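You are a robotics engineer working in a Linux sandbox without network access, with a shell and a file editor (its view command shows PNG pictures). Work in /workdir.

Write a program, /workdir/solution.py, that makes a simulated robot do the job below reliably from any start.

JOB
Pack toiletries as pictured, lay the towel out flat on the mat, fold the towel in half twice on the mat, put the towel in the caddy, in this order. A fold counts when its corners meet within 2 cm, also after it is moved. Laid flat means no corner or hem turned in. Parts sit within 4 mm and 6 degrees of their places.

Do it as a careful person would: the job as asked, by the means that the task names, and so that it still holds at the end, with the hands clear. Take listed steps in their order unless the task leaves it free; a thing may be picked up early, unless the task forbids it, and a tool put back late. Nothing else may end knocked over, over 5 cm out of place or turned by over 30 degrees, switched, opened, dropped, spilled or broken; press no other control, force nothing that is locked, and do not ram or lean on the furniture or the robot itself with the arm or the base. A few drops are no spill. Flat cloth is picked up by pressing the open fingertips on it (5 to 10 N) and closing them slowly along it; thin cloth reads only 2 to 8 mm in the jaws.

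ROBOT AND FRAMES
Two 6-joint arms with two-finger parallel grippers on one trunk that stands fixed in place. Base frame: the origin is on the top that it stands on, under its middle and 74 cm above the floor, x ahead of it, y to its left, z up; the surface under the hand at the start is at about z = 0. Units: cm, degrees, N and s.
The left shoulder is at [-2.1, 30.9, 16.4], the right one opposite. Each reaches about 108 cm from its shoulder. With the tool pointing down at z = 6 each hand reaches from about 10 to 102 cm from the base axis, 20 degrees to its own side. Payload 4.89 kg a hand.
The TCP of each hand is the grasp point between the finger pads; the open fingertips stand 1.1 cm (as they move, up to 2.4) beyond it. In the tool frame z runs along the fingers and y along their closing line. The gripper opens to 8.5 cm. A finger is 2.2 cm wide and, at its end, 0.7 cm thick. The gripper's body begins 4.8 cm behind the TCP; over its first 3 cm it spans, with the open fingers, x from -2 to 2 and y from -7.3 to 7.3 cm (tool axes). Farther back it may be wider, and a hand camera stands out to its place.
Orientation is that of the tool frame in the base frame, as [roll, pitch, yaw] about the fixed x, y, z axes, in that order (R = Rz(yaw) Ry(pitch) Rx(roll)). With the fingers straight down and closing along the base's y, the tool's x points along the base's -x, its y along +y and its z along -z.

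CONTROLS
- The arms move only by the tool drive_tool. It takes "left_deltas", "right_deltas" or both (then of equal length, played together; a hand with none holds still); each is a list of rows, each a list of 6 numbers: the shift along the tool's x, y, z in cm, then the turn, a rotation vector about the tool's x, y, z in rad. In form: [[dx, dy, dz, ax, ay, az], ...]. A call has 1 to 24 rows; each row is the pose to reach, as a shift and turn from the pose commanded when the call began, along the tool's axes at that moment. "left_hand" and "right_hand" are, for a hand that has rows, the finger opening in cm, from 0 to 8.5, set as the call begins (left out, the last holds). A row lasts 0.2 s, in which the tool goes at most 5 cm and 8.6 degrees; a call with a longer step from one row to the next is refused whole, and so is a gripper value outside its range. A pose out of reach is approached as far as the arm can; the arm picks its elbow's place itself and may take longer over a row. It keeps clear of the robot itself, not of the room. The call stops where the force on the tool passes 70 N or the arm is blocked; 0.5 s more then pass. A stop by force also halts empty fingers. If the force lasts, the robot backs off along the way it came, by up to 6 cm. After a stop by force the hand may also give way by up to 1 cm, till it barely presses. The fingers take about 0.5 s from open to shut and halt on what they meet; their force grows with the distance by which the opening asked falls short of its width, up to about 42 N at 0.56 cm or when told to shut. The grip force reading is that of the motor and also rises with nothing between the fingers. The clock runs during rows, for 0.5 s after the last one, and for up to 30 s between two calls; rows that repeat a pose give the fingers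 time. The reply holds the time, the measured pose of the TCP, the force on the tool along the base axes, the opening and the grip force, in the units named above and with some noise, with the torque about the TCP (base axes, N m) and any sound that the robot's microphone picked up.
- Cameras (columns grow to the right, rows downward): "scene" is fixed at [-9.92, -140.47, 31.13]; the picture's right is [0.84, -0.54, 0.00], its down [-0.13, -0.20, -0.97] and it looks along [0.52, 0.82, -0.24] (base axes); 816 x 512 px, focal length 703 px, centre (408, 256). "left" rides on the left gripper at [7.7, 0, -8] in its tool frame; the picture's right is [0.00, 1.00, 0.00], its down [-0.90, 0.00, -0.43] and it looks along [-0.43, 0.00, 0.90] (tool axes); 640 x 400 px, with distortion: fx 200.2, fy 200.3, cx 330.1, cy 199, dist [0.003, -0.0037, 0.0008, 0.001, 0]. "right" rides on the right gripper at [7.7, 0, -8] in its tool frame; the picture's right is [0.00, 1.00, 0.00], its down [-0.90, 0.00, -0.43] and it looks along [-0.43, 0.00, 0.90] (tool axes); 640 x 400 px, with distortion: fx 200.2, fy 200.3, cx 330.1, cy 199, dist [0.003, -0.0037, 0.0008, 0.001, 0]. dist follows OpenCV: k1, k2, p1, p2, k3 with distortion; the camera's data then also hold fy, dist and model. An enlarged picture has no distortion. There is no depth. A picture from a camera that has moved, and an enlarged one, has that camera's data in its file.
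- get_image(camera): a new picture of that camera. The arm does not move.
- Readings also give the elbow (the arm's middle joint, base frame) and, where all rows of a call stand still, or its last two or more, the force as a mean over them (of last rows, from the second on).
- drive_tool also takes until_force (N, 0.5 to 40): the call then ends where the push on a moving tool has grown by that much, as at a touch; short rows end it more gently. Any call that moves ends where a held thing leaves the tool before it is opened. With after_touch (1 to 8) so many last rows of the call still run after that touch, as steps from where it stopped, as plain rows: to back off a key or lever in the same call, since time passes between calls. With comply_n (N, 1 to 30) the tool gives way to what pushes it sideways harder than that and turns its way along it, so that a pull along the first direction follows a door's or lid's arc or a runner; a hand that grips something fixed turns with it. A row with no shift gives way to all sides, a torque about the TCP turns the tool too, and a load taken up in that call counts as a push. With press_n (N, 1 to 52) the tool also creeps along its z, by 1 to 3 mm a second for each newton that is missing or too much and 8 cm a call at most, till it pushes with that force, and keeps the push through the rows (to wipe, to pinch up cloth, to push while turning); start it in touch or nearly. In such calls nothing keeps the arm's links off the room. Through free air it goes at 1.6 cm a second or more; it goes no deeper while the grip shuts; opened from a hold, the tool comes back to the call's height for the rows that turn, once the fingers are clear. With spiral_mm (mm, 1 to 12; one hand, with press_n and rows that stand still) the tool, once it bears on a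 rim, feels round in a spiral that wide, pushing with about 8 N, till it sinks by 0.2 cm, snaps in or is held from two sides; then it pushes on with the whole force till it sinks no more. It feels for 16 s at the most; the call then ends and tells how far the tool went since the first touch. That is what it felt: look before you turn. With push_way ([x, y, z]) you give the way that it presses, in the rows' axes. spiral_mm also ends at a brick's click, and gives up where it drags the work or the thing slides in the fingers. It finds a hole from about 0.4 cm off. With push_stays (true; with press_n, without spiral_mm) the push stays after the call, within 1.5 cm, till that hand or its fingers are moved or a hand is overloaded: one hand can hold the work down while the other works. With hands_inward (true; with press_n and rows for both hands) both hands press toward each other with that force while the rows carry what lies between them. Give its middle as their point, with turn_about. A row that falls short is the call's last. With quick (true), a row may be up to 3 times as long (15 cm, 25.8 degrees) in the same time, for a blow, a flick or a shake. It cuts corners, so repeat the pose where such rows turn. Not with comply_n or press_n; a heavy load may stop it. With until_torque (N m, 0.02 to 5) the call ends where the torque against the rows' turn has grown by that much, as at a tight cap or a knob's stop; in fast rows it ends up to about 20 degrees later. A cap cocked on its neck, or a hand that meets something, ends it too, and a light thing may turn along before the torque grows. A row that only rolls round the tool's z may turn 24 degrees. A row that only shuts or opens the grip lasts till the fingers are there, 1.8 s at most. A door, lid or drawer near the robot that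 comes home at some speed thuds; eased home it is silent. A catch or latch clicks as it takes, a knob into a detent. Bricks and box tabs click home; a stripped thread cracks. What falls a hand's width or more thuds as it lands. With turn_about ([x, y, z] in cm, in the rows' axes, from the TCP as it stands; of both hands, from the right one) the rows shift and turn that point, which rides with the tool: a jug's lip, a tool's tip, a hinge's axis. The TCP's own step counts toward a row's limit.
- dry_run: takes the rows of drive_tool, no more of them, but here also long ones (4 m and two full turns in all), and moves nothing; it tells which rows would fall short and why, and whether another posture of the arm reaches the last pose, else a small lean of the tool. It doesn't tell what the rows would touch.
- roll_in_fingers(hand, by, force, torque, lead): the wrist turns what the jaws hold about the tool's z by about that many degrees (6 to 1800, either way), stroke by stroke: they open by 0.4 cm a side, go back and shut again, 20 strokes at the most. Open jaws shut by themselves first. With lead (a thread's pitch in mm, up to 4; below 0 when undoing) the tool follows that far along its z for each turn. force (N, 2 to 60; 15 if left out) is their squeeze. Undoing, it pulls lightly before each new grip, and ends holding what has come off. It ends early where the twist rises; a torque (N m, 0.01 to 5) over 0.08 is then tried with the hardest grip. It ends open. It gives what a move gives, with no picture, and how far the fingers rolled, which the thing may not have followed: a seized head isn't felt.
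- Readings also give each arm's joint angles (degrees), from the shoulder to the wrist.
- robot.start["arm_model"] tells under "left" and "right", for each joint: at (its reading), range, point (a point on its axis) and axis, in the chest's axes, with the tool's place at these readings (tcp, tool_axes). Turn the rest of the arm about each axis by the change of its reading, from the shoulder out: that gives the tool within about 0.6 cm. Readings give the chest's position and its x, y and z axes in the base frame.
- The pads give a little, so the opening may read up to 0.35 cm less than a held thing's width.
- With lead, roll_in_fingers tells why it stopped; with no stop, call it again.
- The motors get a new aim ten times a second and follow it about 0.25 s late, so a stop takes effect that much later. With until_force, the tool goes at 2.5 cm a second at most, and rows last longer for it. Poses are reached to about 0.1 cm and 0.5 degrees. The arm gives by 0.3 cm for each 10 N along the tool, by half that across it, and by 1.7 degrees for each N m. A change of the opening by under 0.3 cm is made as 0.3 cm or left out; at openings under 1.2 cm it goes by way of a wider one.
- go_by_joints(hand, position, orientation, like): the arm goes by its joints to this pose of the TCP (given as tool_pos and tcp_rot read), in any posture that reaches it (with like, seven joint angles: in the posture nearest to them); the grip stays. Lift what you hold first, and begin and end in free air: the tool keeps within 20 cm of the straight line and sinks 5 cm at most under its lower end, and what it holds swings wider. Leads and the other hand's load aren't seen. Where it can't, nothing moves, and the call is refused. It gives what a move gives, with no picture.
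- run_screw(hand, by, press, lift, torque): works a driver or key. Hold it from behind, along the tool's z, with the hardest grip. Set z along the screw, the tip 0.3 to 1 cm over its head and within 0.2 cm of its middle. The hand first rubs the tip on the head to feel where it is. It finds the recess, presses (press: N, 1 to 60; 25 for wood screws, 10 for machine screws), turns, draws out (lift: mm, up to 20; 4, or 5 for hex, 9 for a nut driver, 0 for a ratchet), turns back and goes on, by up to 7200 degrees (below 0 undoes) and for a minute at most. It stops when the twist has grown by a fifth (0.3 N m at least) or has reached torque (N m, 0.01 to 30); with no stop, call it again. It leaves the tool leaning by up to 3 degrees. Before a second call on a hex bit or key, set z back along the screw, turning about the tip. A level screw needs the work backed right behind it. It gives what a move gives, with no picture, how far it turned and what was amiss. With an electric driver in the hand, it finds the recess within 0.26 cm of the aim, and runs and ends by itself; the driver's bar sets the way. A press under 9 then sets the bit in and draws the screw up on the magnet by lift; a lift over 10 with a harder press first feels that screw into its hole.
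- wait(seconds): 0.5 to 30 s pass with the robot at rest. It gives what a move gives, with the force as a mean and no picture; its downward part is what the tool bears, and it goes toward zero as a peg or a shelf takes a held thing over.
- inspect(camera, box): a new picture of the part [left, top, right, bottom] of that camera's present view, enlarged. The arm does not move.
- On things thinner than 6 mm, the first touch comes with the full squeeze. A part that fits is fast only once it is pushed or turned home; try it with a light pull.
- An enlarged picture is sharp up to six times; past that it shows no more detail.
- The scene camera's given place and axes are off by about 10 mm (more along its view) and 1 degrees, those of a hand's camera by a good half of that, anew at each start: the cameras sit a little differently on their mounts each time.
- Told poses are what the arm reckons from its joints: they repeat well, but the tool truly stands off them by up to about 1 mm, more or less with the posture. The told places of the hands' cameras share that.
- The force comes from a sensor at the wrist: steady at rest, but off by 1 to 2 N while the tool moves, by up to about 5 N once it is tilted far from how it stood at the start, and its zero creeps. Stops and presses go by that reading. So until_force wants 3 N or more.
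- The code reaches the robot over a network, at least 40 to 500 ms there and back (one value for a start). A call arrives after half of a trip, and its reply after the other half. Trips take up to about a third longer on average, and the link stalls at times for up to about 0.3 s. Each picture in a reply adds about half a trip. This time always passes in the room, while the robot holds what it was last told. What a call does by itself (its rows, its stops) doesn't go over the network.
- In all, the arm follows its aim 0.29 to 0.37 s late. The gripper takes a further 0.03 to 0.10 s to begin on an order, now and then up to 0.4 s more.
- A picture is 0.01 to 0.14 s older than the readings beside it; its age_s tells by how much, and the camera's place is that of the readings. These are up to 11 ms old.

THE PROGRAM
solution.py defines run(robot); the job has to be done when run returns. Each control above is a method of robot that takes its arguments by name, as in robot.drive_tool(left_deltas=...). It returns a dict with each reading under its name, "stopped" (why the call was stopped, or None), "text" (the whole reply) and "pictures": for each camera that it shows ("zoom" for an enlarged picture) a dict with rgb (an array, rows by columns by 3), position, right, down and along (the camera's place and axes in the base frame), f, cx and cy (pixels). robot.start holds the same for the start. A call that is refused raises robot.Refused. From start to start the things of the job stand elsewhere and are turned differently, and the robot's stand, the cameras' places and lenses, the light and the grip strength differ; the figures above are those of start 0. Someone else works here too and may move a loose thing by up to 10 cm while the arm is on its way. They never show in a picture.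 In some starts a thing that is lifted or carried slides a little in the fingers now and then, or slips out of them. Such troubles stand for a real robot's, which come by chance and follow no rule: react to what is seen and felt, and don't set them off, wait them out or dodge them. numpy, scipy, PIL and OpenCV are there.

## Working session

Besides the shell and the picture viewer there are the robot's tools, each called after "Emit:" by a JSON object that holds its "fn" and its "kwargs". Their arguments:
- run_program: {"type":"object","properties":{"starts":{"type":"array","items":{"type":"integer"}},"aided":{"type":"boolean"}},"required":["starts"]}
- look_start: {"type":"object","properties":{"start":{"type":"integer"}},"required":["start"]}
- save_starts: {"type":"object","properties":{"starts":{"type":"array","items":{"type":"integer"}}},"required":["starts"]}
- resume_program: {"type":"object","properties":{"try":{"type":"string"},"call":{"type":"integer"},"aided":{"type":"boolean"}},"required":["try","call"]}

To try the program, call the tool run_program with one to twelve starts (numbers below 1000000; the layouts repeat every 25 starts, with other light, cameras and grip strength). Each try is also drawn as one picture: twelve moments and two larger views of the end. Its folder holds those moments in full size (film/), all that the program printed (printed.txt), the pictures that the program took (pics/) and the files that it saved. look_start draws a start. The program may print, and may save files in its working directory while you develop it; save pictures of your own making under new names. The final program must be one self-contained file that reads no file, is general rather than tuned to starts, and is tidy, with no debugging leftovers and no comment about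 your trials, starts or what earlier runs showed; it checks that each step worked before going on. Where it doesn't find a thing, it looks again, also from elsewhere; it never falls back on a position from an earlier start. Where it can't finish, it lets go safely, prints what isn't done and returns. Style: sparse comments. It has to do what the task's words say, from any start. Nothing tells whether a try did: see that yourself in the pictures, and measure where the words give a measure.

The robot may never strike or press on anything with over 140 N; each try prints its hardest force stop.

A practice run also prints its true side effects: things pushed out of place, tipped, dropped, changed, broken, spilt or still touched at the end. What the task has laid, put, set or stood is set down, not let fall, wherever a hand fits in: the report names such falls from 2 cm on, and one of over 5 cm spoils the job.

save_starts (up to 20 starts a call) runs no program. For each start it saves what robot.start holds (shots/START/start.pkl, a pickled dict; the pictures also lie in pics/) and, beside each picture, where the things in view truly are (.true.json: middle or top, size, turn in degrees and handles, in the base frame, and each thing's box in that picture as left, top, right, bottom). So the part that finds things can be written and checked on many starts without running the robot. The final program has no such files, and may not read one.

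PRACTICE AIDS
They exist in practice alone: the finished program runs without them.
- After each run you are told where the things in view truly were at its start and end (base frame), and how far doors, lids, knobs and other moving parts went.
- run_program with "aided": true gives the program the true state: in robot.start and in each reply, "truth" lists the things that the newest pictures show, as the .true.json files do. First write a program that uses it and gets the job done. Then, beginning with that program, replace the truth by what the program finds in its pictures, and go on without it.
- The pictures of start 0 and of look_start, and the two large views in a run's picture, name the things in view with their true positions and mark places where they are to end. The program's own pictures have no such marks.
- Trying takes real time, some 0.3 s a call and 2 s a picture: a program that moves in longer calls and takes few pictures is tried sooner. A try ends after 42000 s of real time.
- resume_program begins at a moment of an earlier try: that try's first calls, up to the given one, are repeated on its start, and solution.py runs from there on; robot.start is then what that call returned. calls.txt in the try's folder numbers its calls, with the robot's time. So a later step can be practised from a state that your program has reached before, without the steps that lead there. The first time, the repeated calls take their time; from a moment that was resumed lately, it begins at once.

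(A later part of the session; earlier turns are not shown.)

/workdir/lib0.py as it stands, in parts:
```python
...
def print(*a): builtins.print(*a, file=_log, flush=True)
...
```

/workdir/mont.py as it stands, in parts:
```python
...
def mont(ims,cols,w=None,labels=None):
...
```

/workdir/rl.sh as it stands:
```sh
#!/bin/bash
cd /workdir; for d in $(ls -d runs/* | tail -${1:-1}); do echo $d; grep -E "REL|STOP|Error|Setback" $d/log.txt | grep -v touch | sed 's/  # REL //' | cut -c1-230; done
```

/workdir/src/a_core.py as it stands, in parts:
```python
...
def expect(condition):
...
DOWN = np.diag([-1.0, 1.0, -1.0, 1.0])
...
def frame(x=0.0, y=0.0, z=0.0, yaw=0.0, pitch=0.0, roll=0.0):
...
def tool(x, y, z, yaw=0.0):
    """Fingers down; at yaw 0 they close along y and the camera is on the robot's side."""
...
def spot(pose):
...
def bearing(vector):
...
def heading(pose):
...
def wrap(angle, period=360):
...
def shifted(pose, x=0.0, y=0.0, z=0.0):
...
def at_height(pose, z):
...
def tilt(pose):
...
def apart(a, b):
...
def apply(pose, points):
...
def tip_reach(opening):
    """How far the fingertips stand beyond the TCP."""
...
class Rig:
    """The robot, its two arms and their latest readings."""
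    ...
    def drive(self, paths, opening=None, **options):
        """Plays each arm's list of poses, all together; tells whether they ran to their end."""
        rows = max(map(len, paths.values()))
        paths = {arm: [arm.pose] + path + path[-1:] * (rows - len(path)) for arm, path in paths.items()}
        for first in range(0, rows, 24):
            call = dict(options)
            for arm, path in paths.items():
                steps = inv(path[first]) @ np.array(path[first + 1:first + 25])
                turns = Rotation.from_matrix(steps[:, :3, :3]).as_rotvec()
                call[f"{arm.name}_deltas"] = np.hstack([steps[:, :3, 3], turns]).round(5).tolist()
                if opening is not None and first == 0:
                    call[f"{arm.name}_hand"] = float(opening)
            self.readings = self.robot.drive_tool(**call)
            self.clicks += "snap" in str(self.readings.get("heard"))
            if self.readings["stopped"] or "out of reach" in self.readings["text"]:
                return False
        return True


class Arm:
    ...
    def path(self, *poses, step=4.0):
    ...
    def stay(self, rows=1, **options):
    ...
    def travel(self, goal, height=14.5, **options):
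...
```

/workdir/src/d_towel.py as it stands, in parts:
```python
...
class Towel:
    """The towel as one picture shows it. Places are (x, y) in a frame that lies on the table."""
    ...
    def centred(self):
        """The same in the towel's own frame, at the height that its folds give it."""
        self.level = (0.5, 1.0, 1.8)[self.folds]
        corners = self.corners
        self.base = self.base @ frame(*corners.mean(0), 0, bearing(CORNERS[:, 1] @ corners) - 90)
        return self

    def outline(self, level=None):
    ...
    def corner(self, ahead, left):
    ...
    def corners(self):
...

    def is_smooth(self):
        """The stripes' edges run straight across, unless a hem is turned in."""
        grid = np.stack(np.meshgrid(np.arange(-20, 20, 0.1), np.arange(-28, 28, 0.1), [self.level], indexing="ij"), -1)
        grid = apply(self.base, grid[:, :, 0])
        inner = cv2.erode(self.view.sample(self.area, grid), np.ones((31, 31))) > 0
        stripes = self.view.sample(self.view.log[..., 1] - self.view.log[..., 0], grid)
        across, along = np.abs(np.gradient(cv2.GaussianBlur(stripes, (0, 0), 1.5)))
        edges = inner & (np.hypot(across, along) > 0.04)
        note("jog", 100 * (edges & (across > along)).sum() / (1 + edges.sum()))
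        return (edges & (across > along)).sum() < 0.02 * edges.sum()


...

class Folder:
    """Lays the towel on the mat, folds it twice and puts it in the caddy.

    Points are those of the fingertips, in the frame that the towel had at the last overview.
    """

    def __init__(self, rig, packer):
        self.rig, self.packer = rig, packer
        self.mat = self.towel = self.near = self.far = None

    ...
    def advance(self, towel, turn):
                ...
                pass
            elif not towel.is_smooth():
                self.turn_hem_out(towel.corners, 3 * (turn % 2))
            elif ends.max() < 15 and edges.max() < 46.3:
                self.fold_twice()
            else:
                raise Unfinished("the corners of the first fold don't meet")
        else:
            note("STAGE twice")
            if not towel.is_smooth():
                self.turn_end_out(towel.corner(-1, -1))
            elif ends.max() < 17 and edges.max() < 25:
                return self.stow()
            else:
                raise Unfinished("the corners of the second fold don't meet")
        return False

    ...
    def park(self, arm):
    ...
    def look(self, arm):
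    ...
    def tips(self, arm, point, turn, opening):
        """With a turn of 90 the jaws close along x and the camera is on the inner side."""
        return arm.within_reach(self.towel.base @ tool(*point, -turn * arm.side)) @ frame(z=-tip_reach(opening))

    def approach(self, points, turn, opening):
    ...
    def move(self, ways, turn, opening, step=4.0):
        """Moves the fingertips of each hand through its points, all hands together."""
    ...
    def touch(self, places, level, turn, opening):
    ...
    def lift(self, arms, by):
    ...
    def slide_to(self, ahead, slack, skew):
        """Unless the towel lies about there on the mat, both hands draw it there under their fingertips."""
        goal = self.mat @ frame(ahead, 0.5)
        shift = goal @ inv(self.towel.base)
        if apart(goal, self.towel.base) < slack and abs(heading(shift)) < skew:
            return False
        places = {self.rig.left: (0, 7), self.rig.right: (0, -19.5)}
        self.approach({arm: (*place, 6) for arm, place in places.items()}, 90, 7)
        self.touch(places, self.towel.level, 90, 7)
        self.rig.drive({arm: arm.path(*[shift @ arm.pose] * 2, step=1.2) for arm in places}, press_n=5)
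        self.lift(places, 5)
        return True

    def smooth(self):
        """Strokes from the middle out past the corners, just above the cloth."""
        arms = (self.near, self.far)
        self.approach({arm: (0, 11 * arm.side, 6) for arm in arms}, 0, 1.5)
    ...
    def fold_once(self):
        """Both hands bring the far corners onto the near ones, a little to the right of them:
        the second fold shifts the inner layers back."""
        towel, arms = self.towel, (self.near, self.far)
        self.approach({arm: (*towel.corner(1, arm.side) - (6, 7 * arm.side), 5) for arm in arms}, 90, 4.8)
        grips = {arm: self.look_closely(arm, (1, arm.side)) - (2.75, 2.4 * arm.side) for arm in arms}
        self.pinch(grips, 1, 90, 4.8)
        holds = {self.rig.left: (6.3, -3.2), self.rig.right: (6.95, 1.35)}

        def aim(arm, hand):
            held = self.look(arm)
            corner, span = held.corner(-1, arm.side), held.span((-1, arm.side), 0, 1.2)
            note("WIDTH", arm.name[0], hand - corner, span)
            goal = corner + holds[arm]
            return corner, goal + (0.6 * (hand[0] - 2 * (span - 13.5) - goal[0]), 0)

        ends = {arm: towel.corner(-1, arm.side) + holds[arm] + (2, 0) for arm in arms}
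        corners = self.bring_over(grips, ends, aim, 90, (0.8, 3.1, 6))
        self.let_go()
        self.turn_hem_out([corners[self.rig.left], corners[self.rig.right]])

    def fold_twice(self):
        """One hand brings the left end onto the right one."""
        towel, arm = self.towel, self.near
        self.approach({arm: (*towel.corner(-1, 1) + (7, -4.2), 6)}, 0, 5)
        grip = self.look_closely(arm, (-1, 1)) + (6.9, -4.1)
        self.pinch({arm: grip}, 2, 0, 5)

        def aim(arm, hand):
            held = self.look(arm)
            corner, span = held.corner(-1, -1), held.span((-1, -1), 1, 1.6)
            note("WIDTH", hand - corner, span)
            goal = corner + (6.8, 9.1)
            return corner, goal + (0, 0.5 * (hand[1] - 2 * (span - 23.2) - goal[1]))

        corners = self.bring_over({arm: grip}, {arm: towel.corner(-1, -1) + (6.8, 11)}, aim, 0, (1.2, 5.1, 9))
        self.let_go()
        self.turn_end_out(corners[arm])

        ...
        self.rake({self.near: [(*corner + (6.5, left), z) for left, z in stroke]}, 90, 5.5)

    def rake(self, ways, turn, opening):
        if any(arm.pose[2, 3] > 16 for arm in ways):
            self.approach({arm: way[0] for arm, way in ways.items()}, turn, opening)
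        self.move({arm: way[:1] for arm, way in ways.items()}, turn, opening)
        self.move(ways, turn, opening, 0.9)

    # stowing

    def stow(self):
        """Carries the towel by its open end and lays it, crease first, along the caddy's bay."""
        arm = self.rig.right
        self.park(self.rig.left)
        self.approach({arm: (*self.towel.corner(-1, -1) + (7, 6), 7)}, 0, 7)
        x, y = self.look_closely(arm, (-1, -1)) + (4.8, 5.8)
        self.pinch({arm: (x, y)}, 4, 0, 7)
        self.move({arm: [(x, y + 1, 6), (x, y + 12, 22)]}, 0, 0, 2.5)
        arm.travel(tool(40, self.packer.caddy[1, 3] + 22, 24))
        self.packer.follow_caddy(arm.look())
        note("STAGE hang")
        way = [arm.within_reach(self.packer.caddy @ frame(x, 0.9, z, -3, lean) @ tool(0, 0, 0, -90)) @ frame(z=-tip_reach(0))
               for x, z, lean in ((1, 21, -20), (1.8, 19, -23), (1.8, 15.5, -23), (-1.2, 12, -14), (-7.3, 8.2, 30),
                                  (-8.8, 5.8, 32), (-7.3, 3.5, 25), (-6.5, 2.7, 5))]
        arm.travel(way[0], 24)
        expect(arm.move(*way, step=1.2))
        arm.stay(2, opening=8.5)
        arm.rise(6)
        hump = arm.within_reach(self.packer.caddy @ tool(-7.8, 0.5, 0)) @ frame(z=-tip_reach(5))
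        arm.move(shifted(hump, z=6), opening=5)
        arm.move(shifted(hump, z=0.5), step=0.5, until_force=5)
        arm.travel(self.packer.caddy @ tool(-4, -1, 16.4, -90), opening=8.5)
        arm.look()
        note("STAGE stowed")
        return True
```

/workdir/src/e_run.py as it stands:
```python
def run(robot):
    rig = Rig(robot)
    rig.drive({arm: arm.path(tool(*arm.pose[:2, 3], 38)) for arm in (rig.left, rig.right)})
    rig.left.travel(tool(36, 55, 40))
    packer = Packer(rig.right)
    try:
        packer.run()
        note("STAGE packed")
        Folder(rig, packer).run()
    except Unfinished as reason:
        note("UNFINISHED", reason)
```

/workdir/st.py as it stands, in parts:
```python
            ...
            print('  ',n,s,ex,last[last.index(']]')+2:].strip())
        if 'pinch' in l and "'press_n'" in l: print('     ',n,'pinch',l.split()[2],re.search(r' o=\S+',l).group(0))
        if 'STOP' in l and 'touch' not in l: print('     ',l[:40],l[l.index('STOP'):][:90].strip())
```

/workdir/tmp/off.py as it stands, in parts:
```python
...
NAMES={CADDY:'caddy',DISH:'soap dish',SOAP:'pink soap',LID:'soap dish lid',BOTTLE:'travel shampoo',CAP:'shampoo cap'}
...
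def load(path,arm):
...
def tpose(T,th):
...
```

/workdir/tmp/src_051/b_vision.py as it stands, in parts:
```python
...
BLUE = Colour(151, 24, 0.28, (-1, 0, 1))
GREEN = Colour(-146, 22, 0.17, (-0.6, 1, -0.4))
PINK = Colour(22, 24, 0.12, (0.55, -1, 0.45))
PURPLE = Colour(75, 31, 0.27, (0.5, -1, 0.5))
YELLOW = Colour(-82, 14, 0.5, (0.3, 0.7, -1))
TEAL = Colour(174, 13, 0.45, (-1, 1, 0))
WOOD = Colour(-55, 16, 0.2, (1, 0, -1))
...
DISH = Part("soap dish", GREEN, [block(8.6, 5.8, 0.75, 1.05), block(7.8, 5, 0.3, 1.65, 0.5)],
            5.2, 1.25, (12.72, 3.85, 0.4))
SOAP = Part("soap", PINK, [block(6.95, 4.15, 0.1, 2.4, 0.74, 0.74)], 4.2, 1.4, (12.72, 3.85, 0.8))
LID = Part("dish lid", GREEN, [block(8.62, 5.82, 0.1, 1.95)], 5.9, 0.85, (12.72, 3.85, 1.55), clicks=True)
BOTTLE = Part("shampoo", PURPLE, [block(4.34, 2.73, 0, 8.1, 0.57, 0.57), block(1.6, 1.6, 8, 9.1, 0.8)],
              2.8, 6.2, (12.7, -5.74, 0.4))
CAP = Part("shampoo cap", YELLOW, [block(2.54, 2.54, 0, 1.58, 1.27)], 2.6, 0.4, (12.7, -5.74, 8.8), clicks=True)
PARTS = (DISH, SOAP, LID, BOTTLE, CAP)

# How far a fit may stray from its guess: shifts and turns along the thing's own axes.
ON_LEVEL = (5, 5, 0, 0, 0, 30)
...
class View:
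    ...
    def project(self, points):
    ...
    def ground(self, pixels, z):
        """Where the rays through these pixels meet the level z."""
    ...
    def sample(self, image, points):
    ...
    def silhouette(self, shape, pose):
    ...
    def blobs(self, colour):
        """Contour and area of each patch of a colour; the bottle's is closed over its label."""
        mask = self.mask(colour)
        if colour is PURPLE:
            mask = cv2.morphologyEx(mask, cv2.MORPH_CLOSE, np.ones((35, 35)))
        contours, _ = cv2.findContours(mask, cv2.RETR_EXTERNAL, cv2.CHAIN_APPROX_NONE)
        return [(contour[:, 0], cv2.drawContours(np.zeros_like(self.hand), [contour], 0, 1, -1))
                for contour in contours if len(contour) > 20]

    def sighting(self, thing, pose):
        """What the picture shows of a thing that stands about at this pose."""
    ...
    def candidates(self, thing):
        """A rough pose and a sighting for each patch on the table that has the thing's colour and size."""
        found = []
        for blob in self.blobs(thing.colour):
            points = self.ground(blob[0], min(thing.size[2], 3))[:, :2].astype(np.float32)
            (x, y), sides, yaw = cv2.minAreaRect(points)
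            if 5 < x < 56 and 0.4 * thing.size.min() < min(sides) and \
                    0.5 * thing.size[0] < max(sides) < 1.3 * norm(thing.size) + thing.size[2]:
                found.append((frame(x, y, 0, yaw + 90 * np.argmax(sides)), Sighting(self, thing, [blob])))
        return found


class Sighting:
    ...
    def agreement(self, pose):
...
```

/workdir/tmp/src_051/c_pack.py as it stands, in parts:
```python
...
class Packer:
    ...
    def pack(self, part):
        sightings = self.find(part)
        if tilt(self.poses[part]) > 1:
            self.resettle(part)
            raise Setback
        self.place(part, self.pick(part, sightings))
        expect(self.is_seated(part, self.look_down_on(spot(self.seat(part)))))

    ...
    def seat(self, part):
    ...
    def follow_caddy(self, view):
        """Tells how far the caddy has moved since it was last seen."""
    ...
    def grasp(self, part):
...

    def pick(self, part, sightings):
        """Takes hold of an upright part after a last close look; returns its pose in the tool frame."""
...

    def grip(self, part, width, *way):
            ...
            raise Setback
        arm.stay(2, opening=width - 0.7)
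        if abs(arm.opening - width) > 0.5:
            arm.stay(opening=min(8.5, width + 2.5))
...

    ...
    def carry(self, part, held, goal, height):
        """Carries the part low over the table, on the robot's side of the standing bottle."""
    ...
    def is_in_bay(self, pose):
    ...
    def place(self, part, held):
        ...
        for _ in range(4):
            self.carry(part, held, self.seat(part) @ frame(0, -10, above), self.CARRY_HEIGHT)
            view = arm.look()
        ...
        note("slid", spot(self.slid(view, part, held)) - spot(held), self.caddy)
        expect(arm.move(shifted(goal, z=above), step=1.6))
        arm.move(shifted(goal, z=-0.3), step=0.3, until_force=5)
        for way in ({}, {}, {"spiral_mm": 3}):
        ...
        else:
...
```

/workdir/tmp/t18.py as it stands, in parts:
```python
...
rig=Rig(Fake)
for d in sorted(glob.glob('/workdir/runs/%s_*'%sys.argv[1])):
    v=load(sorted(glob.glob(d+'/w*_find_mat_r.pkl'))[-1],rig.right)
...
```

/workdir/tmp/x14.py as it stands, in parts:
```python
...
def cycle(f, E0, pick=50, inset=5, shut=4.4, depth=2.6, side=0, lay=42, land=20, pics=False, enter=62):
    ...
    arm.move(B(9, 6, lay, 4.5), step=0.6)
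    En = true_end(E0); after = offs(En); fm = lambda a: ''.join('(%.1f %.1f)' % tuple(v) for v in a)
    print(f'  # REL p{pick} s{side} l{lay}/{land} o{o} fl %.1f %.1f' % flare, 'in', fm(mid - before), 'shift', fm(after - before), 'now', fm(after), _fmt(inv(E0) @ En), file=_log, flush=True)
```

```bash
cd /workdir && cp -r src tmp/src_059 && python3 - <<'E'
import re
def sub(path, a, b):
    s=open(path).read(); assert s.count(a)==1,(path,a,s.count(a)); open(path,'w').write(s.replace(a,b))
V,P,T='src/b_vision.py','src/c_pack.py','src/d_towel.py'
sub(V,'''        """Contour and area of each patch of a colour; the bottle's is closed over its label."""
        mask = self.mask(colour)
        if colour is PURPLE:
            mask = cv2.morphologyEx(mask, cv2.MORPH_CLOSE, np.ones((35, 35)))
''','''        """Contour and area of each patch of a colour; the bottle's is closed over its label."""
        mask = self.mask(colour)
        if colour is PURPLE:
            _, labels = cv2.connectedComponents(mask)
            before_leaflet = self.ground(np.argwhere(mask)[:, ::-1], 0)[:, 0] < LEAFLET_X
            mask = mask & np.isin(labels, labels[mask > 0][before_leaflet])
            mask = cv2.morphologyEx(mask, cv2.MORPH_CLOSE, np.ones((35, 35)))
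''')
sub(V,"PARTS = (DISH, SOAP, LID, BOTTLE, CAP)\n","PARTS = (DISH, SOAP, LID, BOTTLE, CAP)\nLEAFLET_X = 55.0\n")
sub(V,"5 < x < 56 and","5 < x < LEAFLET_X and")
sub(P,"        if tilt(self.poses[part]) > 1:\n","        if tilt(self.poses[part]) > 1 or self.is_cramped(part):\n")
sub(P,'''    def pick(self, part, sightings):''','''    def is_cramped(self, part):
        """The dish's low rim gives no hold to a leaning hand."""
        return part is DISH and tilt(self.grasp(part) @ DOWN) > 2 and not self.is_in_bay(self.poses[part])

    def pick(self, part, sightings):''')
sub(P,'''        arm.stay(2, opening=width - 0.7)
        if abs(arm.opening - width) > 0.5:''','''        if not arm.stay(2, opening=width - 0.7) or abs(arm.opening - width) > 0.5:''')
sub(P,'''self.carry(part, held, self.seat(part) @ frame(0, -10, above), self.CARRY_HEIGHT)''','''self.carry(part, held, self.caddy @ frame(2.7, 2, self.CARRY_HEIGHT, -90), self.CARRY_HEIGHT)''')
sub(P,'''        expect(arm.move(shifted(goal, z=above), step=1.6))
''','''        expect(arm.move(at_height(arm.pose, goal[2, 3] + above), shifted(goal, z=above), step=1.6))
''')
s=open(T).read()
i=s.index('    # stowing')
s=s[:i]+'''    # stowing

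    def stow(self):
        self.scoop(self.present())
        self.lay_in()
        arm = self.rig.right
        arm.travel(self.packer.caddy @ tool(-2, -1, 16.4, -90), opening=8.5)
        arm.look()
        note("STAGE stowed")
        return True

    def present(self):
        """Draws the towel to where both hands get at its open end. Returns a frame there, x pointing outward."""
        arm = self.rig.right
        goal = frame(36, max(self.mat[1, 3] - 10, -25), 0, 55) @ frame(y=11)
        self.park(self.rig.left)
        self.draw({arm: (0, 0)}, goal, -90)
        arm.travel(goal @ tool(0, -16, 16, -90))
        towel = Towel(arm.look(), goal).centred()
        note("STAGE presented", inv(goal) @ towel.base, towel.corners, towel.bare_end())
        expect(apart(towel.base, goal) < 3)
        return towel.base @ frame(0, towel.corners[1:3, 1].mean(), 0, -90)

    def scoop(self, end):
        """The left hand bunches the open end into an arch, and the right one gets a finger under it."""
        arm, helper = self.rig.right, self.rig.left
        arm.travel(lower_tip(end, 3.5, 2, 62, 5.5), 10, opening=5.5)
        stops = [end @ frame(-5.5, 0, z, 0, -25) @ tool(0, 0, tip_reach(8)) for z in (6.5, 3.5, 0.3)]
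        helper.travel(stops[0], 20, opening=8)
        helper.move(stops[1])
        helper.move(stops[2], step=0.4, until_force=3.5)
        helper.stay(2, opening=4.4, press_n=6)
        arm.move(lower_tip(end, 1, 1, 62, 5.5))
        arm.move(lower_tip(end, -3, 1, 62, 5.5), step=0.5)
        helper.stay(2, opening=8, press_n=5)
        helper.move(helper.pose @ frame(z=-6))
        self.park(helper)
        for opening in (5.5, 4, 2.5, 0):
            arm.move(lower_tip(end, -3, 1.2, 50, max(opening, 1.5)), opening=opening)
        note("STAGE scooped", arm.opening)
        expect(arm.move(lower_tip(end, -6, 10, 35), lower_tip(end, -16, 26, 20), step=2))

    def lay_in(self):
        """Lands the hanging crease at the bay's near wall and draws the open end out to the divider."""
        arm, packer = self.rig.right, self.packer

        def over_bay(*place):
            return lower_tip(packer.caddy @ frame(y=1), *place)

        for _ in range(3):
            arm.travel(over_bay(-8, 26, 20))
            moved = packer.follow_caddy(arm.look())
            note("STAGE hang", moved, packer.caddy)
            if moved < 1:
                break
        way = [(-12.5, 24, 20), (-12.5, 19, 20), (-3.5, 13, 30), (1.4, 7, 40), (2.9, 3.1, 42)]
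        expect(arm.move(*(over_bay(*place) for place in way), step=1.2))
        arm.move(over_bay(*way[-1], 4.5), opening=4.5)
        arm.move(over_bay(8.5, 6, 42, 4.5), step=0.6)
'''
open(T,'w').write(s)
sub(T,'''        goal = self.mat @ frame(ahead, 0.5)
        shift = goal @ inv(self.towel.base)
        if apart(goal, self.towel.base) < slack and abs(heading(shift)) < skew:
            return False
        places = {self.rig.left: (0, 7), self.rig.right: (0, -19.5)}
        self.approach({arm: (*place, 6) for arm, place in places.items()}, 90, 7)
        self.touch(places, self.towel.level, 90, 7)
        self.rig.drive({arm: arm.path(*[shift @ arm.pose] * 2, step=1.2) for arm in places}, press_n=5)
        self.lift(places, 5)
        return True
''','''        goal = self.mat @ frame(ahead, 0.5)
        if apart(goal, self.towel.base) < slack and abs(heading(goal) - heading(self.towel.base)) < skew:
            return False
        self.draw({self.rig.left: (0, 7), self.rig.right: (0, -19.5)}, goal, 90)
        return True

    def draw(self, places, goal, turn):
        """Slides the towel to the goal under fingertips that press on it."""
        shift = goal @ inv(self.towel.base)
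        self.approach({arm: (*place, 7) for arm, place in places.items()}, turn, 7.5)
        self.touch(places, self.towel.level, turn, 7.5)
        self.rig.drive({arm: arm.path(*[shift @ arm.pose] * 2, step=1.2) for arm in places}, press_n=5)
        self.lift(places, 5)
''')
sub(T,"both hands draw it there under their fingertips.","both hands draw it there.")
sub(T,"the camera is on the inner side","the camera is on the outer side")
sub(T,'''class Folder:
''','''def lower_tip(base, x, z, lean, opening=1.5):
    """A hand that leans out along a frame's x, its lower fingertip at this place in the frame."""
    return base @ frame(x, 0, z, 0, lean) @ tool(-opening / 2, 0, tip_reach(opening), -90)


class Folder:
''')
sub(T,'''        self.level = (0.5, 1.0, 1.8)[self.folds]
''','''        _, sides, yaw = cv2.minAreaRect(self.outline().astype(np.float32))
        self.base = self.base @ frame(yaw=wrap(yaw + 90 * np.argmin(sides), 180))
        self.level = (0.5, 1.0, 1.8)[self.folds]
''')
sub(T,'''    def is_smooth(self):
        """The stripes' edges run straight across, unless a hem is turned in."""
        grid = np.stack(np.meshgrid(np.arange(-20, 20, 0.1), np.arange(-28, 28, 0.1), [self.level], indexing="ij"), -1)
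        grid = apply(self.base, grid[:, :, 0])
        inner = cv2.erode(self.view.sample(self.area, grid), np.ones((31, 31))) > 0
        stripes = self.view.sample(self.view.log[..., 1] - self.view.log[..., 0], grid)
''','''    def from_above(self, image):
        """The image around the towel, a millimetre to the pixel; rows run along y."""
        grid = np.meshgrid(np.arange(-20, 20, 0.1), np.arange(-28, 28, 0.1), [self.level], indexing="ij")
        return self.view.sample(image, apply(self.base, np.stack(grid, -1)[:, :, 0]))

    def bare_end(self):
        """Folded twice: how much of the lower half's white end shows beyond the upper half's teal one."""
        white, teal = (self.from_above(mask)[160:240].argmax(1)
                       for mask in (self.area, self.area & self.view.mask(TEAL)))
        return np.percentile(teal - white, 90) / 10

    def is_smooth(self):
        """The stripes' edges run straight across, unless a hem is turned in."""
        inner = cv2.erode(self.from_above(self.area), np.ones((31, 31))) > 0
        stripes = self.from_above(self.view.log[..., 1] - self.view.log[..., 0])
''')
sub(T,'''            note("STAGE twice")
            if not towel.is_smooth():''','''            note("STAGE twice", towel.bare_end())
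            if towel.bare_end() > 2:''')
sub(T,"holds = {self.rig.left: (6.3, -3.2), self.rig.right: (6.95, 1.35)}","holds = {self.rig.left: (6.5, -3.05), self.rig.right: (6.95, 1.7)}")
sub(T,"goal = corner + (6.8, 9.1)","goal = corner + (7.3, 8.8)")
sub(T,"(span - 23.2)","(span - 23.05)")
sub(T,"towel.corner(-1, -1) + (6.8, 11)","towel.corner(-1, -1) + (7.3, 11)")
E
cat > s2.py <<'E'
# s2.py RUN: offsets (c0)(c2)(c3) from c1 in the towel's own axes (x toward fold-1 crease, y toward fold-2 crease)
import sys,glob,re,ast,numpy as np
f=lambda v:'(%.1f %.1f)'%tuple(v[:2])
def rot(e,a): a=np.radians(a); return e[:,:2]@np.array([[np.cos(a),-np.sin(a)],[np.sin(a),np.cos(a)]])
for d in sorted(glob.glob('runs/%s_*'%sys.argv[1]),key=lambda s:int(s.split('start')[1].split('_')[0])):
    out=[d.split('start')[1]+':']; prev=None; c=None; cad=None
    for l in open(d+'/log.txt'):
        m=re.match(r'(\d+) ',l)
        if m: n=m.group(1)
        if l.startswith('      = towel'): c=np.array(ast.literal_eval(l[l.index('[['):l.index(']]')+2])); top=l[l.index(']]')+2:].split()[0]
        if l.startswith('      = caddy ['): cad=ast.literal_eval(l[l.index('['):l.index(']')+1])
        s=None
        if c is not None:
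            if '# STAGE once' in l: s=f'once {f(c[3]-c[0])}{f(c[2]-c[1])}'
            m=re.search('# STAGE (twice|stowed)',l)
            if m:
                e=rot(c-c[1],dict(twice=0,stowed=90)[m.group(1)])
                s=('twice' if 'twice' in l else 'END')+f' {f(e[0])}{f(e[2])}{f(e[3])} ={max(np.linalg.norm((a-b)[:2]) for a in c for b in c):.1f} t{top}'
                if 'stowed' in l: s+=' c1'+f(c[1]-cad)
        elif re.search('STAGE (once|twice|stowed)',l): s=l.split()[2]
        if '# STAGE flat' in l: out.append('f')
        if s and s!=prev: out.append(f'@{n} '+s); prev=s
        elif s: out.append('.')
        if re.search(r'^\d+ pinch',l) and "'press_n'" in l: out.append('p'+re.search(r' o=(\S+)',l).group(1))
        if 'STAGE scooped' in l: out.append('s'+l.split()[3])
        if 'SETBACK' in l: out.append(f'SB@{n}:'+l.split()[2].split(':')[0])
        if 'UNFINISHED' in l or 'Error' in l: out.append(l.strip()[:70])
        if 'STOP' in l and 'touch' not in l: out.append(f'STOP@{n}')
        if 'out of reach' in l: out.append(f'REACH@{n}')
        if '# TAG' in l: out.append(l.split('TAG')[1].strip())
    print(*out)
E
cat > tmp/t9.py <<'E'
exec(open('/workdir/tmp/off.py').read())
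def note(*a): pass
rig=Rig(Fake)
for f in sorted(glob.glob('/workdir/runs/052_*/w*overview*.pkl')+glob.glob('/workdir/runs/032_*/w*overview*.pkl')):
    v=load(f,rig.left if f.endswith('l.pkl') else rig.right); c=np.array(v.T['towel']['own_corners'])
    t=Towel(v,frame(38.5,v.T['towel']['centre'][1]+5)).centred()
    if t.folds==2: print(f[14:-4],heading(t.base).round(1),t.bare_end(),(c[0]-c[1]).round(1))
v=load('/workdir/runs/052_start4/w198_pick_r.pkl',rig.right); p=tpose(v.T,BOTTLE); print(v.sighting(BOTTLE,p).agreement(p))
E
python3 tmp/t9.py | uniq -f1; ./build.sh
```

```text
032_start0/w090_overview_r -4.3 0.2 [-1.2 -0.8  1.6]
032_start19/w074_overview_l 0.1 0.3 [-1.4 -0.8  1.5]
032_start22/w082_overview_l 0.0 0.2 [-2.2 -0.9  1.3]
032_start22/w089_overview_l -0.0 0.2 [-2.2 -1.4  1.3]
032_start22/w096_overview_l -0.6 0.2 [-2.1 -1.9  1.2]
032_start22/w103_overview_l -0.8 0.2 [-2.1 -1.9  1.2]
032_start3/w074_overview_l -5.8 0.1 [-0.1 -1.5  1.7]
032_start8/w082_overview_r 17.5 0.0 [ 4.2 -2.5  1.2]
032_start8/w089_overview_r 12.8 0.0 [ 4.2 -2.5  1.2]
032_start8/w096_overview_r 12.7 0.0 [ 4.2 -2.5  1.2]
032_start8/w103_overview_r 12.4 0.0 [ 4.2 -2.5  1.2]
032_start8/w124_overview_r 12.3 0.0 [ 4.2 -2.5  1.2]
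032_start8/w131_overview_r 12.5 0.0 [ 4.2 -2.5  1.2]
032_start8/w138_overview_r 12.9 0.0 [ 4.2 -2.5  1.2]
032_start8/w145_overview_r 12.8 0.0 [ 4.2 -2.5  1.2]
052_start12/w172_overview_l 3.3 1.3 [0.1 0.2 1.8]
052_start12/w179_overview_l 3.3 1.2 [0.1 0.2 1.8]
052_start12/w186_overview_l 3.4 1.2 [0.1 0.2 1.8]
052_start12/w193_overview_l 3.2 1.2 [0.1 0.2 1.8]
052_start12/w200_overview_l 3.3 1.3 [0.1 0.2 1.8]
052_start12/w207_overview_l 2.7 1.2 [0.1 0.2 1.8]
052_start12/w214_overview_l 3.3 1.3 [0.1 0.2 1.8]
052_start12/w221_overview_l 3.5 1.2 [0.1 0.2 1.8]
052_start12/w228_overview_l 2.7 1.3 [0.1 0.2 1.8]
052_start12/w235_overview_l 3.2 1.3 [0.1 0.2 1.8]
052_start12/w242_overview_l 3.0 1.2100000000000009 [0.1 0.2 1.8]
052_start14/w192_overview_r 1.1 0.8100000000000008 [-1.2  1.1  2.2]
052_start16/w172_overview_l 2.6 0.8 [ 0.  -0.5  2.1]
052_start2/w198_overview_r 1.6 1.4 [0.  0.5 2.3]
052_start20/w186_overview_r 2.6 1.510000000000001 [-0.4  1.1  1.8]
052_start22/w180_overview_l 1.2 0.2 [-0.5 -0.1  2.2]
052_start3/w181_overview_l 2.1 0.5 [-0.6  0.   2. ]
052_start8/w213_overview_r 1.8 0.7100000000000009 [-0.5  0.8  2.1]
052_start9/w206_overview_r -0.1 0.7 [-0.9  0.5  1.7]
0.7358452138492871
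```

```bash
cd /workdir && sed -i 's/towel.bare_end() > 2:/towel.bare_end() > 2.5:/' src/d_towel.py && cat > tmp/t9.py <<'E'
exec(open('/workdir/tmp/off.py').read())
def note(*a): pass
rig=Rig(Fake)
v=load('/workdir/runs/052_start4/w198_pick_r.pkl',rig.right); p=tpose(v.T,BOTTLE); print(v.sighting(BOTTLE,p).agreement(p))
n,l=cv2.connectedComponents(v.mask(PURPLE))
for k in range(1,n): g=v.ground(np.argwhere(l==k)[:,::-1],0); print(k,len(g),g.min(0),g.max(0),np.median(v.saturation[l==k]))
print(v.T.get('caddy leaflet'))
import json
for s in range(25):
    for f in glob.glob(f'shots/{s}/pics/*scene*.true.json'):
        d=json.load(open(f)); d=d if isinstance(d,list) else d.get('things',d)
        print(s,[(t['centre'][0],t.get('size')) for t in d if 'leaflet' in t['name']],end=' ')
E
python3 tmp/t9.py
```

```text
0.7358452138492871
1 3618 [ 45.51 -38.71  -0.  ] [ 53.79 -34.41   0.  ] 0.71725345
{'name': 'caddy leaflet', 'centre': [64.6, -42.0, 13.3], 'size': [42.0, 19.3, 26.5], 'yaw': -90.0, 'tilt': 0, 'foot_top_z': [0.0, 26.5]}
0 [] 1 [] 2 [] 3 [(64.6, [42.0, 19.3, 26.5])] 4 [(64.6, [42.0, 19.3, 26.5])] 5 [(64.7, [42.0, 19.3, 26.5])] 6 [] 7 [(64.6, [42.0, 19.3, 26.5])] 8 [] 9 [] 10 [] 11 [(64.6, [42.0, 19.3, 26.5])] 12 [(64.6, [42.0, 19.3, 26.5])] 13 [] 14 [] 15 [] 16 [(64.6, [42.0, 19.3, 26.5])] 17 [] 18 [(64.5, [42.0, 19.3, 26.5])] 19 [(64.6, [42.0, 19.3, 26.5])] 20 [] 21 [] 22 [(64.6, [42.0, 19.3, 26.5])] 23 [(64.6, [42.0, 19.3, 26.5])] 24 [] 
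```

```bash
cd /workdir && cat > tmp/t9.py <<'E'
exec(open('/workdir/tmp/off.py').read())
def note(*a): pass
rig=Rig(Fake); ims=[]
for n in ('w193_look_down_on_r','w195_look_down_on_r','w198_pick_r'):
    v=load(f'/workdir/runs/052_start4/{n}.pkl',rig.right); p=tpose(v.T,BOTTLE); s=v.silhouette(BOTTLE.shape,p)
    c=v.project(spot(p)+(0,0,4)).astype(int); im=draw(v,v.mask(PURPLE),s)[max(0,c[1]-90):c[1]+90,c[0]-110:c[0]+110]; ims.append(im)
    m=cv2.erode(s,np.ones((5,5)))>0; miss=m&(v.mask(PURPLE)==0)
    print(np.percentile(v.hue[m],[1,10,50,90,99]),np.percentile(v.saturation[m],[1,10,50,90,99]),miss.sum(),np.median(v.hue[miss]),np.median(v.saturation[miss]))
    w=v.project([40,-28,0.4]).astype(int); print('tray',v.hue[w[1],w[0]],v.saturation[w[1],w[0]])
cv2.imwrite('tmp/m.jpg',mont(ims,3,440,['']*3))
E
python3 tmp/t9.py
```

```text
[42.27 48.3  49.38 50.32 50.71] [0.37 0.63 0.75 0.8  0.84] 47 41.45391 0.3798727
tray -27.97833 0.11783876
[40.41 43.51 47.55 50.12 50.55] [0.37 0.46 0.66 0.81 0.94] 804 43.172104 0.44716623
tray -29.704262 0.11421325
[36.98 42.42 49.08 50.68 51.91] [0.31 0.41 0.7  0.82 0.96] 821 42.28586 0.4046991
tray -27.765738 0.11604607
```

View /workdir/tmp/m.jpg

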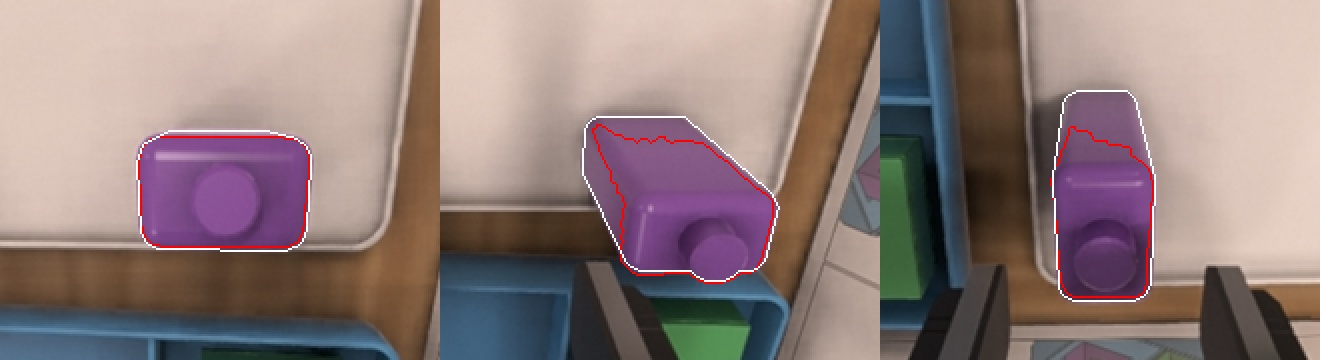

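```bash
cd /workdir && cat > tmp/t9.py <<'E'
exec(open('/workdir/tmp/off.py').read())
def note(*a): pass
rig=Rig(Fake)
def cast(v):
    ch=v.log[...,::2]-v.log[...,1:2]; m=(v.saturation<0.25)&(v.hand==0)&(v.rgb.max(2)<250)
    m&=v.log[...,1]>np.percentile(v.log[m,1],97)-0.3
    return np.median(ch[m],0)
seen=set()
for d in sorted(glob.glob('/workdir/runs/0[2-5]*_start*'),reverse=True):
    s=d.split('start')[1]
    fs=sorted(glob.glob(d+'/w*find_caddy*.pkl')); fl=sorted(glob.glob(d+'/w*find_mat_l.pkl'))
    if s in seen or len(fs)<4: continue
    seen.add(s); vs=[load(f,rig.right) for f in fs[-4:]]; v=vs[1]
    o=[s,*[cast(x) for x in vs],'L',*[cast(load(f,rig.left)) for f in fl]]
    c=cast(vs[0]); o.append('|')
    for col in (BLUE,GREEN,PINK,PURPLE,YELLOW,TEAL,WOOD):
        m=cv2.erode(v.mask(col),np.ones((5,5)))>0
        if m.sum()>10: ch=np.median((v.log[...,::2]-v.log[...,1:2])[m],0)-c; o.append('%.0f/%.2f'%(bearing(ch),norm(ch)))
        else: o.append('-')
    print(*o)
E
python3 tmp/t9.py | tr -s ' '
```

```text
9 [ 0.05 -0.03] [ 0.05 -0.02] [ 0.06 -0.04] [ 0.06 -0.04] L [ 0.11 -0.07] [ 0.11 -0.07] [ 0.11 -0.07] | 150/0.58 -145/0.58 28/0.22 61/0.72 -80/0.65 169/0.54 -58/0.33
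8 [-0.05 0.03] [-0.06 0.04] [-0.06 0.03] [-0.06 0.03] L [-0.02 0. ] [-0.02 0. ] [-0.02 0. ] | 151/0.61 -147/0.58 25/0.27 62/0.71 -81/0.65 - -58/0.32
4 [ 0.11 -0.06] [ 0.11 -0.06] [ 0.11 -0.06] [ 0.12 -0.07] L | 150/0.57 -143/0.66 24/0.24 59/0.74 -81/0.70 - -59/0.34
3 [ 0.03 -0.03] [ 0.02 -0.03] [ 0.02 -0.03] [ 0.03 -0.04] L [ 0.03 -0.04] [ 0.03 -0.04] [ 0.05 -0.04] | 151/0.60 -145/0.57 24/0.24 61/0.68 -82/0.74 - -61/0.32
24 [ 0.07 -0.01] [ 0.07 -0.03] [ 0.06 -0.04] [ 0.06 -0.04] L | 155/0.56 -142/0.59 32/0.13 59/0.64 -83/0.78 - -63/0.34
22 [ 0. -0.03] [-0.01 -0.02] [-0. -0.02] [ 0. -0.03] L [ 0.04 -0.05] [ 0.04 -0.05] [ 0.06 -0.05] | 152/0.57 -146/0.58 25/0.27 60/0.70 -90/0.51 - -60/0.31
20 [-0. 0.02] [0. 0.02] [0.01 0.02] [ 0.02 -0.01] L [ 0.01 -0.01] [ 0.01 -0.01] [ 0.01 -0.01] | 150/0.56 -146/0.57 25/0.24 60/0.69 -80/0.64 - -57/0.32
2 [ 0.04 -0.03] [ 0.04 -0.02] [ 0.04 -0.03] [ 0.04 -0.03] L [ 0.05 -0.03] [ 0.04 -0.03] [ 0.05 -0.03] | 150/0.58 -145/0.59 23/0.29 61/0.73 -80/0.74 - -57/0.33
19 [ 0. -0.01] [ 0. -0.01] [ 0.01 -0.01] [ 0.02 -0.03] L | 152/0.58 -144/0.60 20/0.25 59/0.69 -83/0.61 - -59/0.33
16 [ 0.06 -0.05] [ 0.05 -0.05] [ 0.06 -0.05] [ 0.06 -0.06] L [-0. -0.04] [-0. -0.04] [ 0.01 -0.04] | 151/0.58 -143/0.58 32/0.18 60/0.67 -85/0.62 170/0.54 -60/0.32
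14 [ 0.02 -0.04] [ 0.02 -0.03] [ 0.03 -0.04] [ 0.03 -0.05] L [ 0.01 -0.02] [ 0.01 -0.02] [ 0.01 -0.02] | 150/0.59 -145/0.57 24/0.27 60/0.69 -80/0.73 - -58/0.33
12 [ 0.07 -0.01] [ 0.05 -0.01] [ 0.06 -0.01] [ 0.06 -0.02] L [ 0.05 -0.03] [ 0.05 -0.03] [ 0.07 -0.03] | 153/0.58 -145/0.57 35/0.13 61/0.67 -90/0.55 - -61/0.31
23 [ 0.04 -0.03] [ 0.02 -0.02] [ 0.02 -0.02] [ 0.03 -0.04] L [ 0.02 -0.03] [ 0.02 -0.03] [ 0.04 -0.02] | 152/0.59 -145/0.57 30/0.20 60/0.68 -85/0.65 - -60/0.31
15 [ 0.05 -0.06] [ 0.05 -0.05] [ 0.06 -0.06] [ 0.06 -0.06] L [ 0.05 -0.07] [ 0.05 -0.08] [ 0.05 -0.07] | 150/0.59 -145/0.57 23/0.27 60/0.71 -80/0.74 - -58/0.33
11 [0.02 0.02] [0.01 0.02] [0.01 0.02] [0.02 0.01] L [ 0. -0.] [ 0.01 -0. ] [ 0.01 -0. ] | 151/0.59 -146/0.55 24/0.25 61/0.68 -81/0.63 - -58/0.31
10 [-0.03 0.05] [-0.02 0.04] [-0.02 0.06] [-0.02 0.04] L [0.03 0.03] [-0.01 0.04] [-0.01 0.04] | 151/0.59 -147/0.58 27/0.24 60/0.65 -81/0.68 - -56/0.31
1 [ 0.02 -0.03] [ 0.02 -0.02] [ 0.03 -0.04] [ 0.03 -0.04] L [ 0.04 -0.03] [ 0.05 -0.04] [ 0.04 -0.04] | 151/0.58 -145/0.62 27/0.22 60/0.72 -81/0.63 - -58/0.33
0 [-0.02 -0.01] [-0.02 -0. ] [-0.02 -0. ] [-0.01 -0.03] L [ 0.08 -0.05] [ 0.08 -0.05] [ 0.08 -0.05] | 151/0.57 -146/0.57 25/0.25 60/0.71 -81/0.75 - -58/0.34
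7 [ 0.03 -0.01] [ 0.01 -0.01] [ 0.02 -0.01] [ 0.02 -0.03] L [-0.05 0.05] [-0.09 0.06] [-0.06 0.06] | 152/0.60 -146/0.59 33/0.17 61/0.68 -83/0.59 - -61/0.31
5 [ 0.04 -0.02] [ 0.04 -0.02] [ 0.04 -0.02] [ 0.04 -0.03] L [ 0.02 -0.03] [ 0.02 -0.03] [ 0.02 -0.03] | 151/0.60 -144/0.56 23/0.25 60/0.69 -81/0.69 - -59/0.32
13 [-0.06 0.01] [-0.06 0.02] [-0.06 0.01] [-0.05 0.01] L [-0.01 0.01] [-0.01 0.01] [-0.01 0.01] | 150/0.61 -145/0.57 23/0.28 61/0.72 -80/0.75 - -56/0.33
6 [ 0.03 -0.01] [ 0.03 -0.01] [ 0.04 -0.01] [ 0.05 -0.01] L [ 0.03 -0.02] [ 0.03 -0.02] [ 0.03 -0.02] | 149/0.59 -145/0.56 23/0.28 61/0.73 -80/0.69 - -57/0.32
```

```bash
cd /workdir && cat > tmp/t10.py <<'E'
exec(open('/workdir/tmp/off.py').read())
def note(*a): pass
rig=Rig(Fake)
def cast(v):
    ch=v.log[...,::2]-v.log[...,1:2]; m=(v.saturation<0.25)&(v.hand==0)&(v.rgb.max(2)<250)
    m&=v.log[...,1]>np.percentile(v.log[m,1],97)-0.3
    return np.median(ch[m],0)
seen=set()
for d in sorted(glob.glob('/workdir/runs/052_start*')+glob.glob('/workdir/runs/021_start*')+glob.glob('/workdir/runs/019_start*'),reverse=True):
    s=d.split('start')[1]
    if s in seen: continue
    seen.add(s); fs=sorted(glob.glob(d+'/w*_r.pkl')); c=cast(load(fs[0],rig.right)); A={p:[] for p in (DISH,SOAP,BOTTLE,CAP)}; R=[]
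    for f in [f for f in fs if 'look_down' in f or 'pick' in f][:22]:
        v=load(f,rig.right); ch=v.log[...,::2]-v.log[...,1:2]-c
        for p in A:
            if NAMES[p] not in v.T or v.T[NAMES[p]]['centre'][1]<v.T['caddy']['centre'][1]+10: continue
            m=cv2.erode(v.silhouette(p.shape,tpose(v.T,p))&(1-v.hand),np.ones((9,9)))>0
            if p is not BOTTLE: m&=cv2.dilate(v.silhouette(BOTTLE.shape,tpose(v.T,BOTTLE)),np.ones((9,9)))==0
            else: m&=norm(ch,axis=2)>0.2
            A[p].append(ch[m]); 
            if p is SOAP: R.append(v.rgb[m])
    o=[]
    for p in A:
        x=np.vstack(A[p]); h=np.degrees(np.arctan2(x[:,1],x[:,0])); o.append('%s h%.0f..%.0f s%.2f..%.2f'%(p.name[-4:],*np.percentile(h,[2,98]),*np.percentile(norm(x,axis=1),[2,98])))
    print(s,*o,np.percentile(np.vstack(R),90,axis=0),sep=' | ')
E
python3 tmp/t10.py | tr -s ' '
```

```text
9 | dish h-147..-141 s0.48..0.93 | soap h16..27 s0.19..0.37 | mpoo h57..64 s0.39..0.85 | cap h-144..-77 s0.57..1.06 | [244. 179. 194.]
8 | dish h-150..-145 s0.44..0.97 | soap h17..28 s0.17..0.38 | mpoo h60..66 s0.41..0.84 | cap h-83..-79 s0.65..1.01 | [215. 175.4 204. ]
4 | dish h-145..-141 s0.42..0.91 | soap h13..32 s0.16..0.37 | mpoo h57..61 s0.38..0.87 | cap h-82..-77 s0.68..1.04 | [245. 172. 177.]
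3 | dish h-147..-143 s0.47..0.94 | soap h15..25 s0.20..0.36 | mpoo h59..71 s0.25..0.82 | cap h-83..-79 s0.53..1.04 | [241. 181. 193.]
24 | dish h-145..-140 s0.48..0.91 | soap h6..18 s0.21..0.34 | mpoo h56..62 s0.31..0.83 | cap h-83..-78 s0.57..1.03 | [252. 183. 194.]
22 | dish h-148..-143 s0.49..0.94 | soap h15..95 s0.03..0.35 | mpoo h58..64 s0.38..0.82 | cap h-83..-79 s0.66..1.02 | [255. 220. 236.]
20 | dish h-149..-143 s0.46..0.94 | soap h17..26 s0.21..0.38 | mpoo h58..65 s0.41..0.85 | cap h-82..-77 s0.63..1.02 | [237. 186. 212.]
2 | dish h-149..-143 s0.38..0.94 | soap h16..28 s0.19..0.38 | mpoo h58..68 s0.31..0.88 | cap h-148..-77 s0.40..1.00 | [214. 159. 173.]
19 | dish h-145..-142 s0.59..0.94 | soap h13..33 s0.11..0.36 | mpoo h56..62 s0.40..0.82 | cap h-82..-77 s0.66..1.06 | [229. 183. 198.]
16 | dish h-146..-142 s0.43..0.92 | soap h14..35 s0.14..0.35 | mpoo h57..66 s0.35..0.83 | cap h-83..-78 s0.58..1.06 | [253. 192. 200.]
14 | dish h-148..-142 s0.48..0.95 | soap h16..26 s0.23..0.38 | mpoo h58..68 s0.31..0.84 | cap h-82..-77 s0.47..1.05 | [217. 164. 177.]
12 | dish h-147..-143 s0.45..0.93 | soap h14..31 s0.11..0.34 | mpoo h58..64 s0.37..0.82 | cap h-84..-79 s0.65..1.03 | [254. 192. 208.]
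7 | dish h-148..-143 s0.50..0.93 | soap h15..30 s0.16..0.35 | mpoo h58..71 s0.30..0.81 | cap h-83..-79 s0.66..1.02 | [255. 196. 215.]
6 | dish h-148..-143 s0.46..0.93 | soap h16..25 s0.24..0.39 | mpoo h57..63 s0.41..0.85 | cap h-82..-77 s0.64..1.04 | [220. 161. 178.]
23 | dish h-148..-143 s0.46..0.94 | soap h16..28 s0.18..0.36 | mpoo h58..64 s0.39..0.84 | cap h-83..-78 s0.67..1.04 | [246. 185. 199.]
0 | dish h-148..-142 s0.47..0.91 | soap h15..28 s0.19..0.36 | mpoo h57..64 s0.41..0.83 | cap h-82..-77 s0.62..1.00 | [254. 207. 228.]
5 | dish h-147..-142 s0.44..0.93 | soap h14..30 s0.16..0.38 | mpoo h57..63 s0.39..0.88 | cap h-83..-78 s0.67..1.07 | [241. 179. 193.]
11 | dish h-148..-144 s0.43..0.92 | soap h17..26 s0.18..0.38 | mpoo h58..64 s0.38..0.89 | cap h-82..-78 s0.67..1.02 | [239. 179. 202.]
10 | dish h-149..-144 s0.53..0.87 | soap h18..30 s0.18..0.37 | mpoo h58..66 s0.43..0.86 | cap h-82..-77 s0.64..0.97 | [254. 209. 247.]
1 | dish h-146..-140 s0.56..0.95 | soap h14..25 s0.23..0.38 | mpoo h56..63 s0.43..0.88 | cap h-82..-77 s0.66..1.05 | [230. 174. 188.]
```

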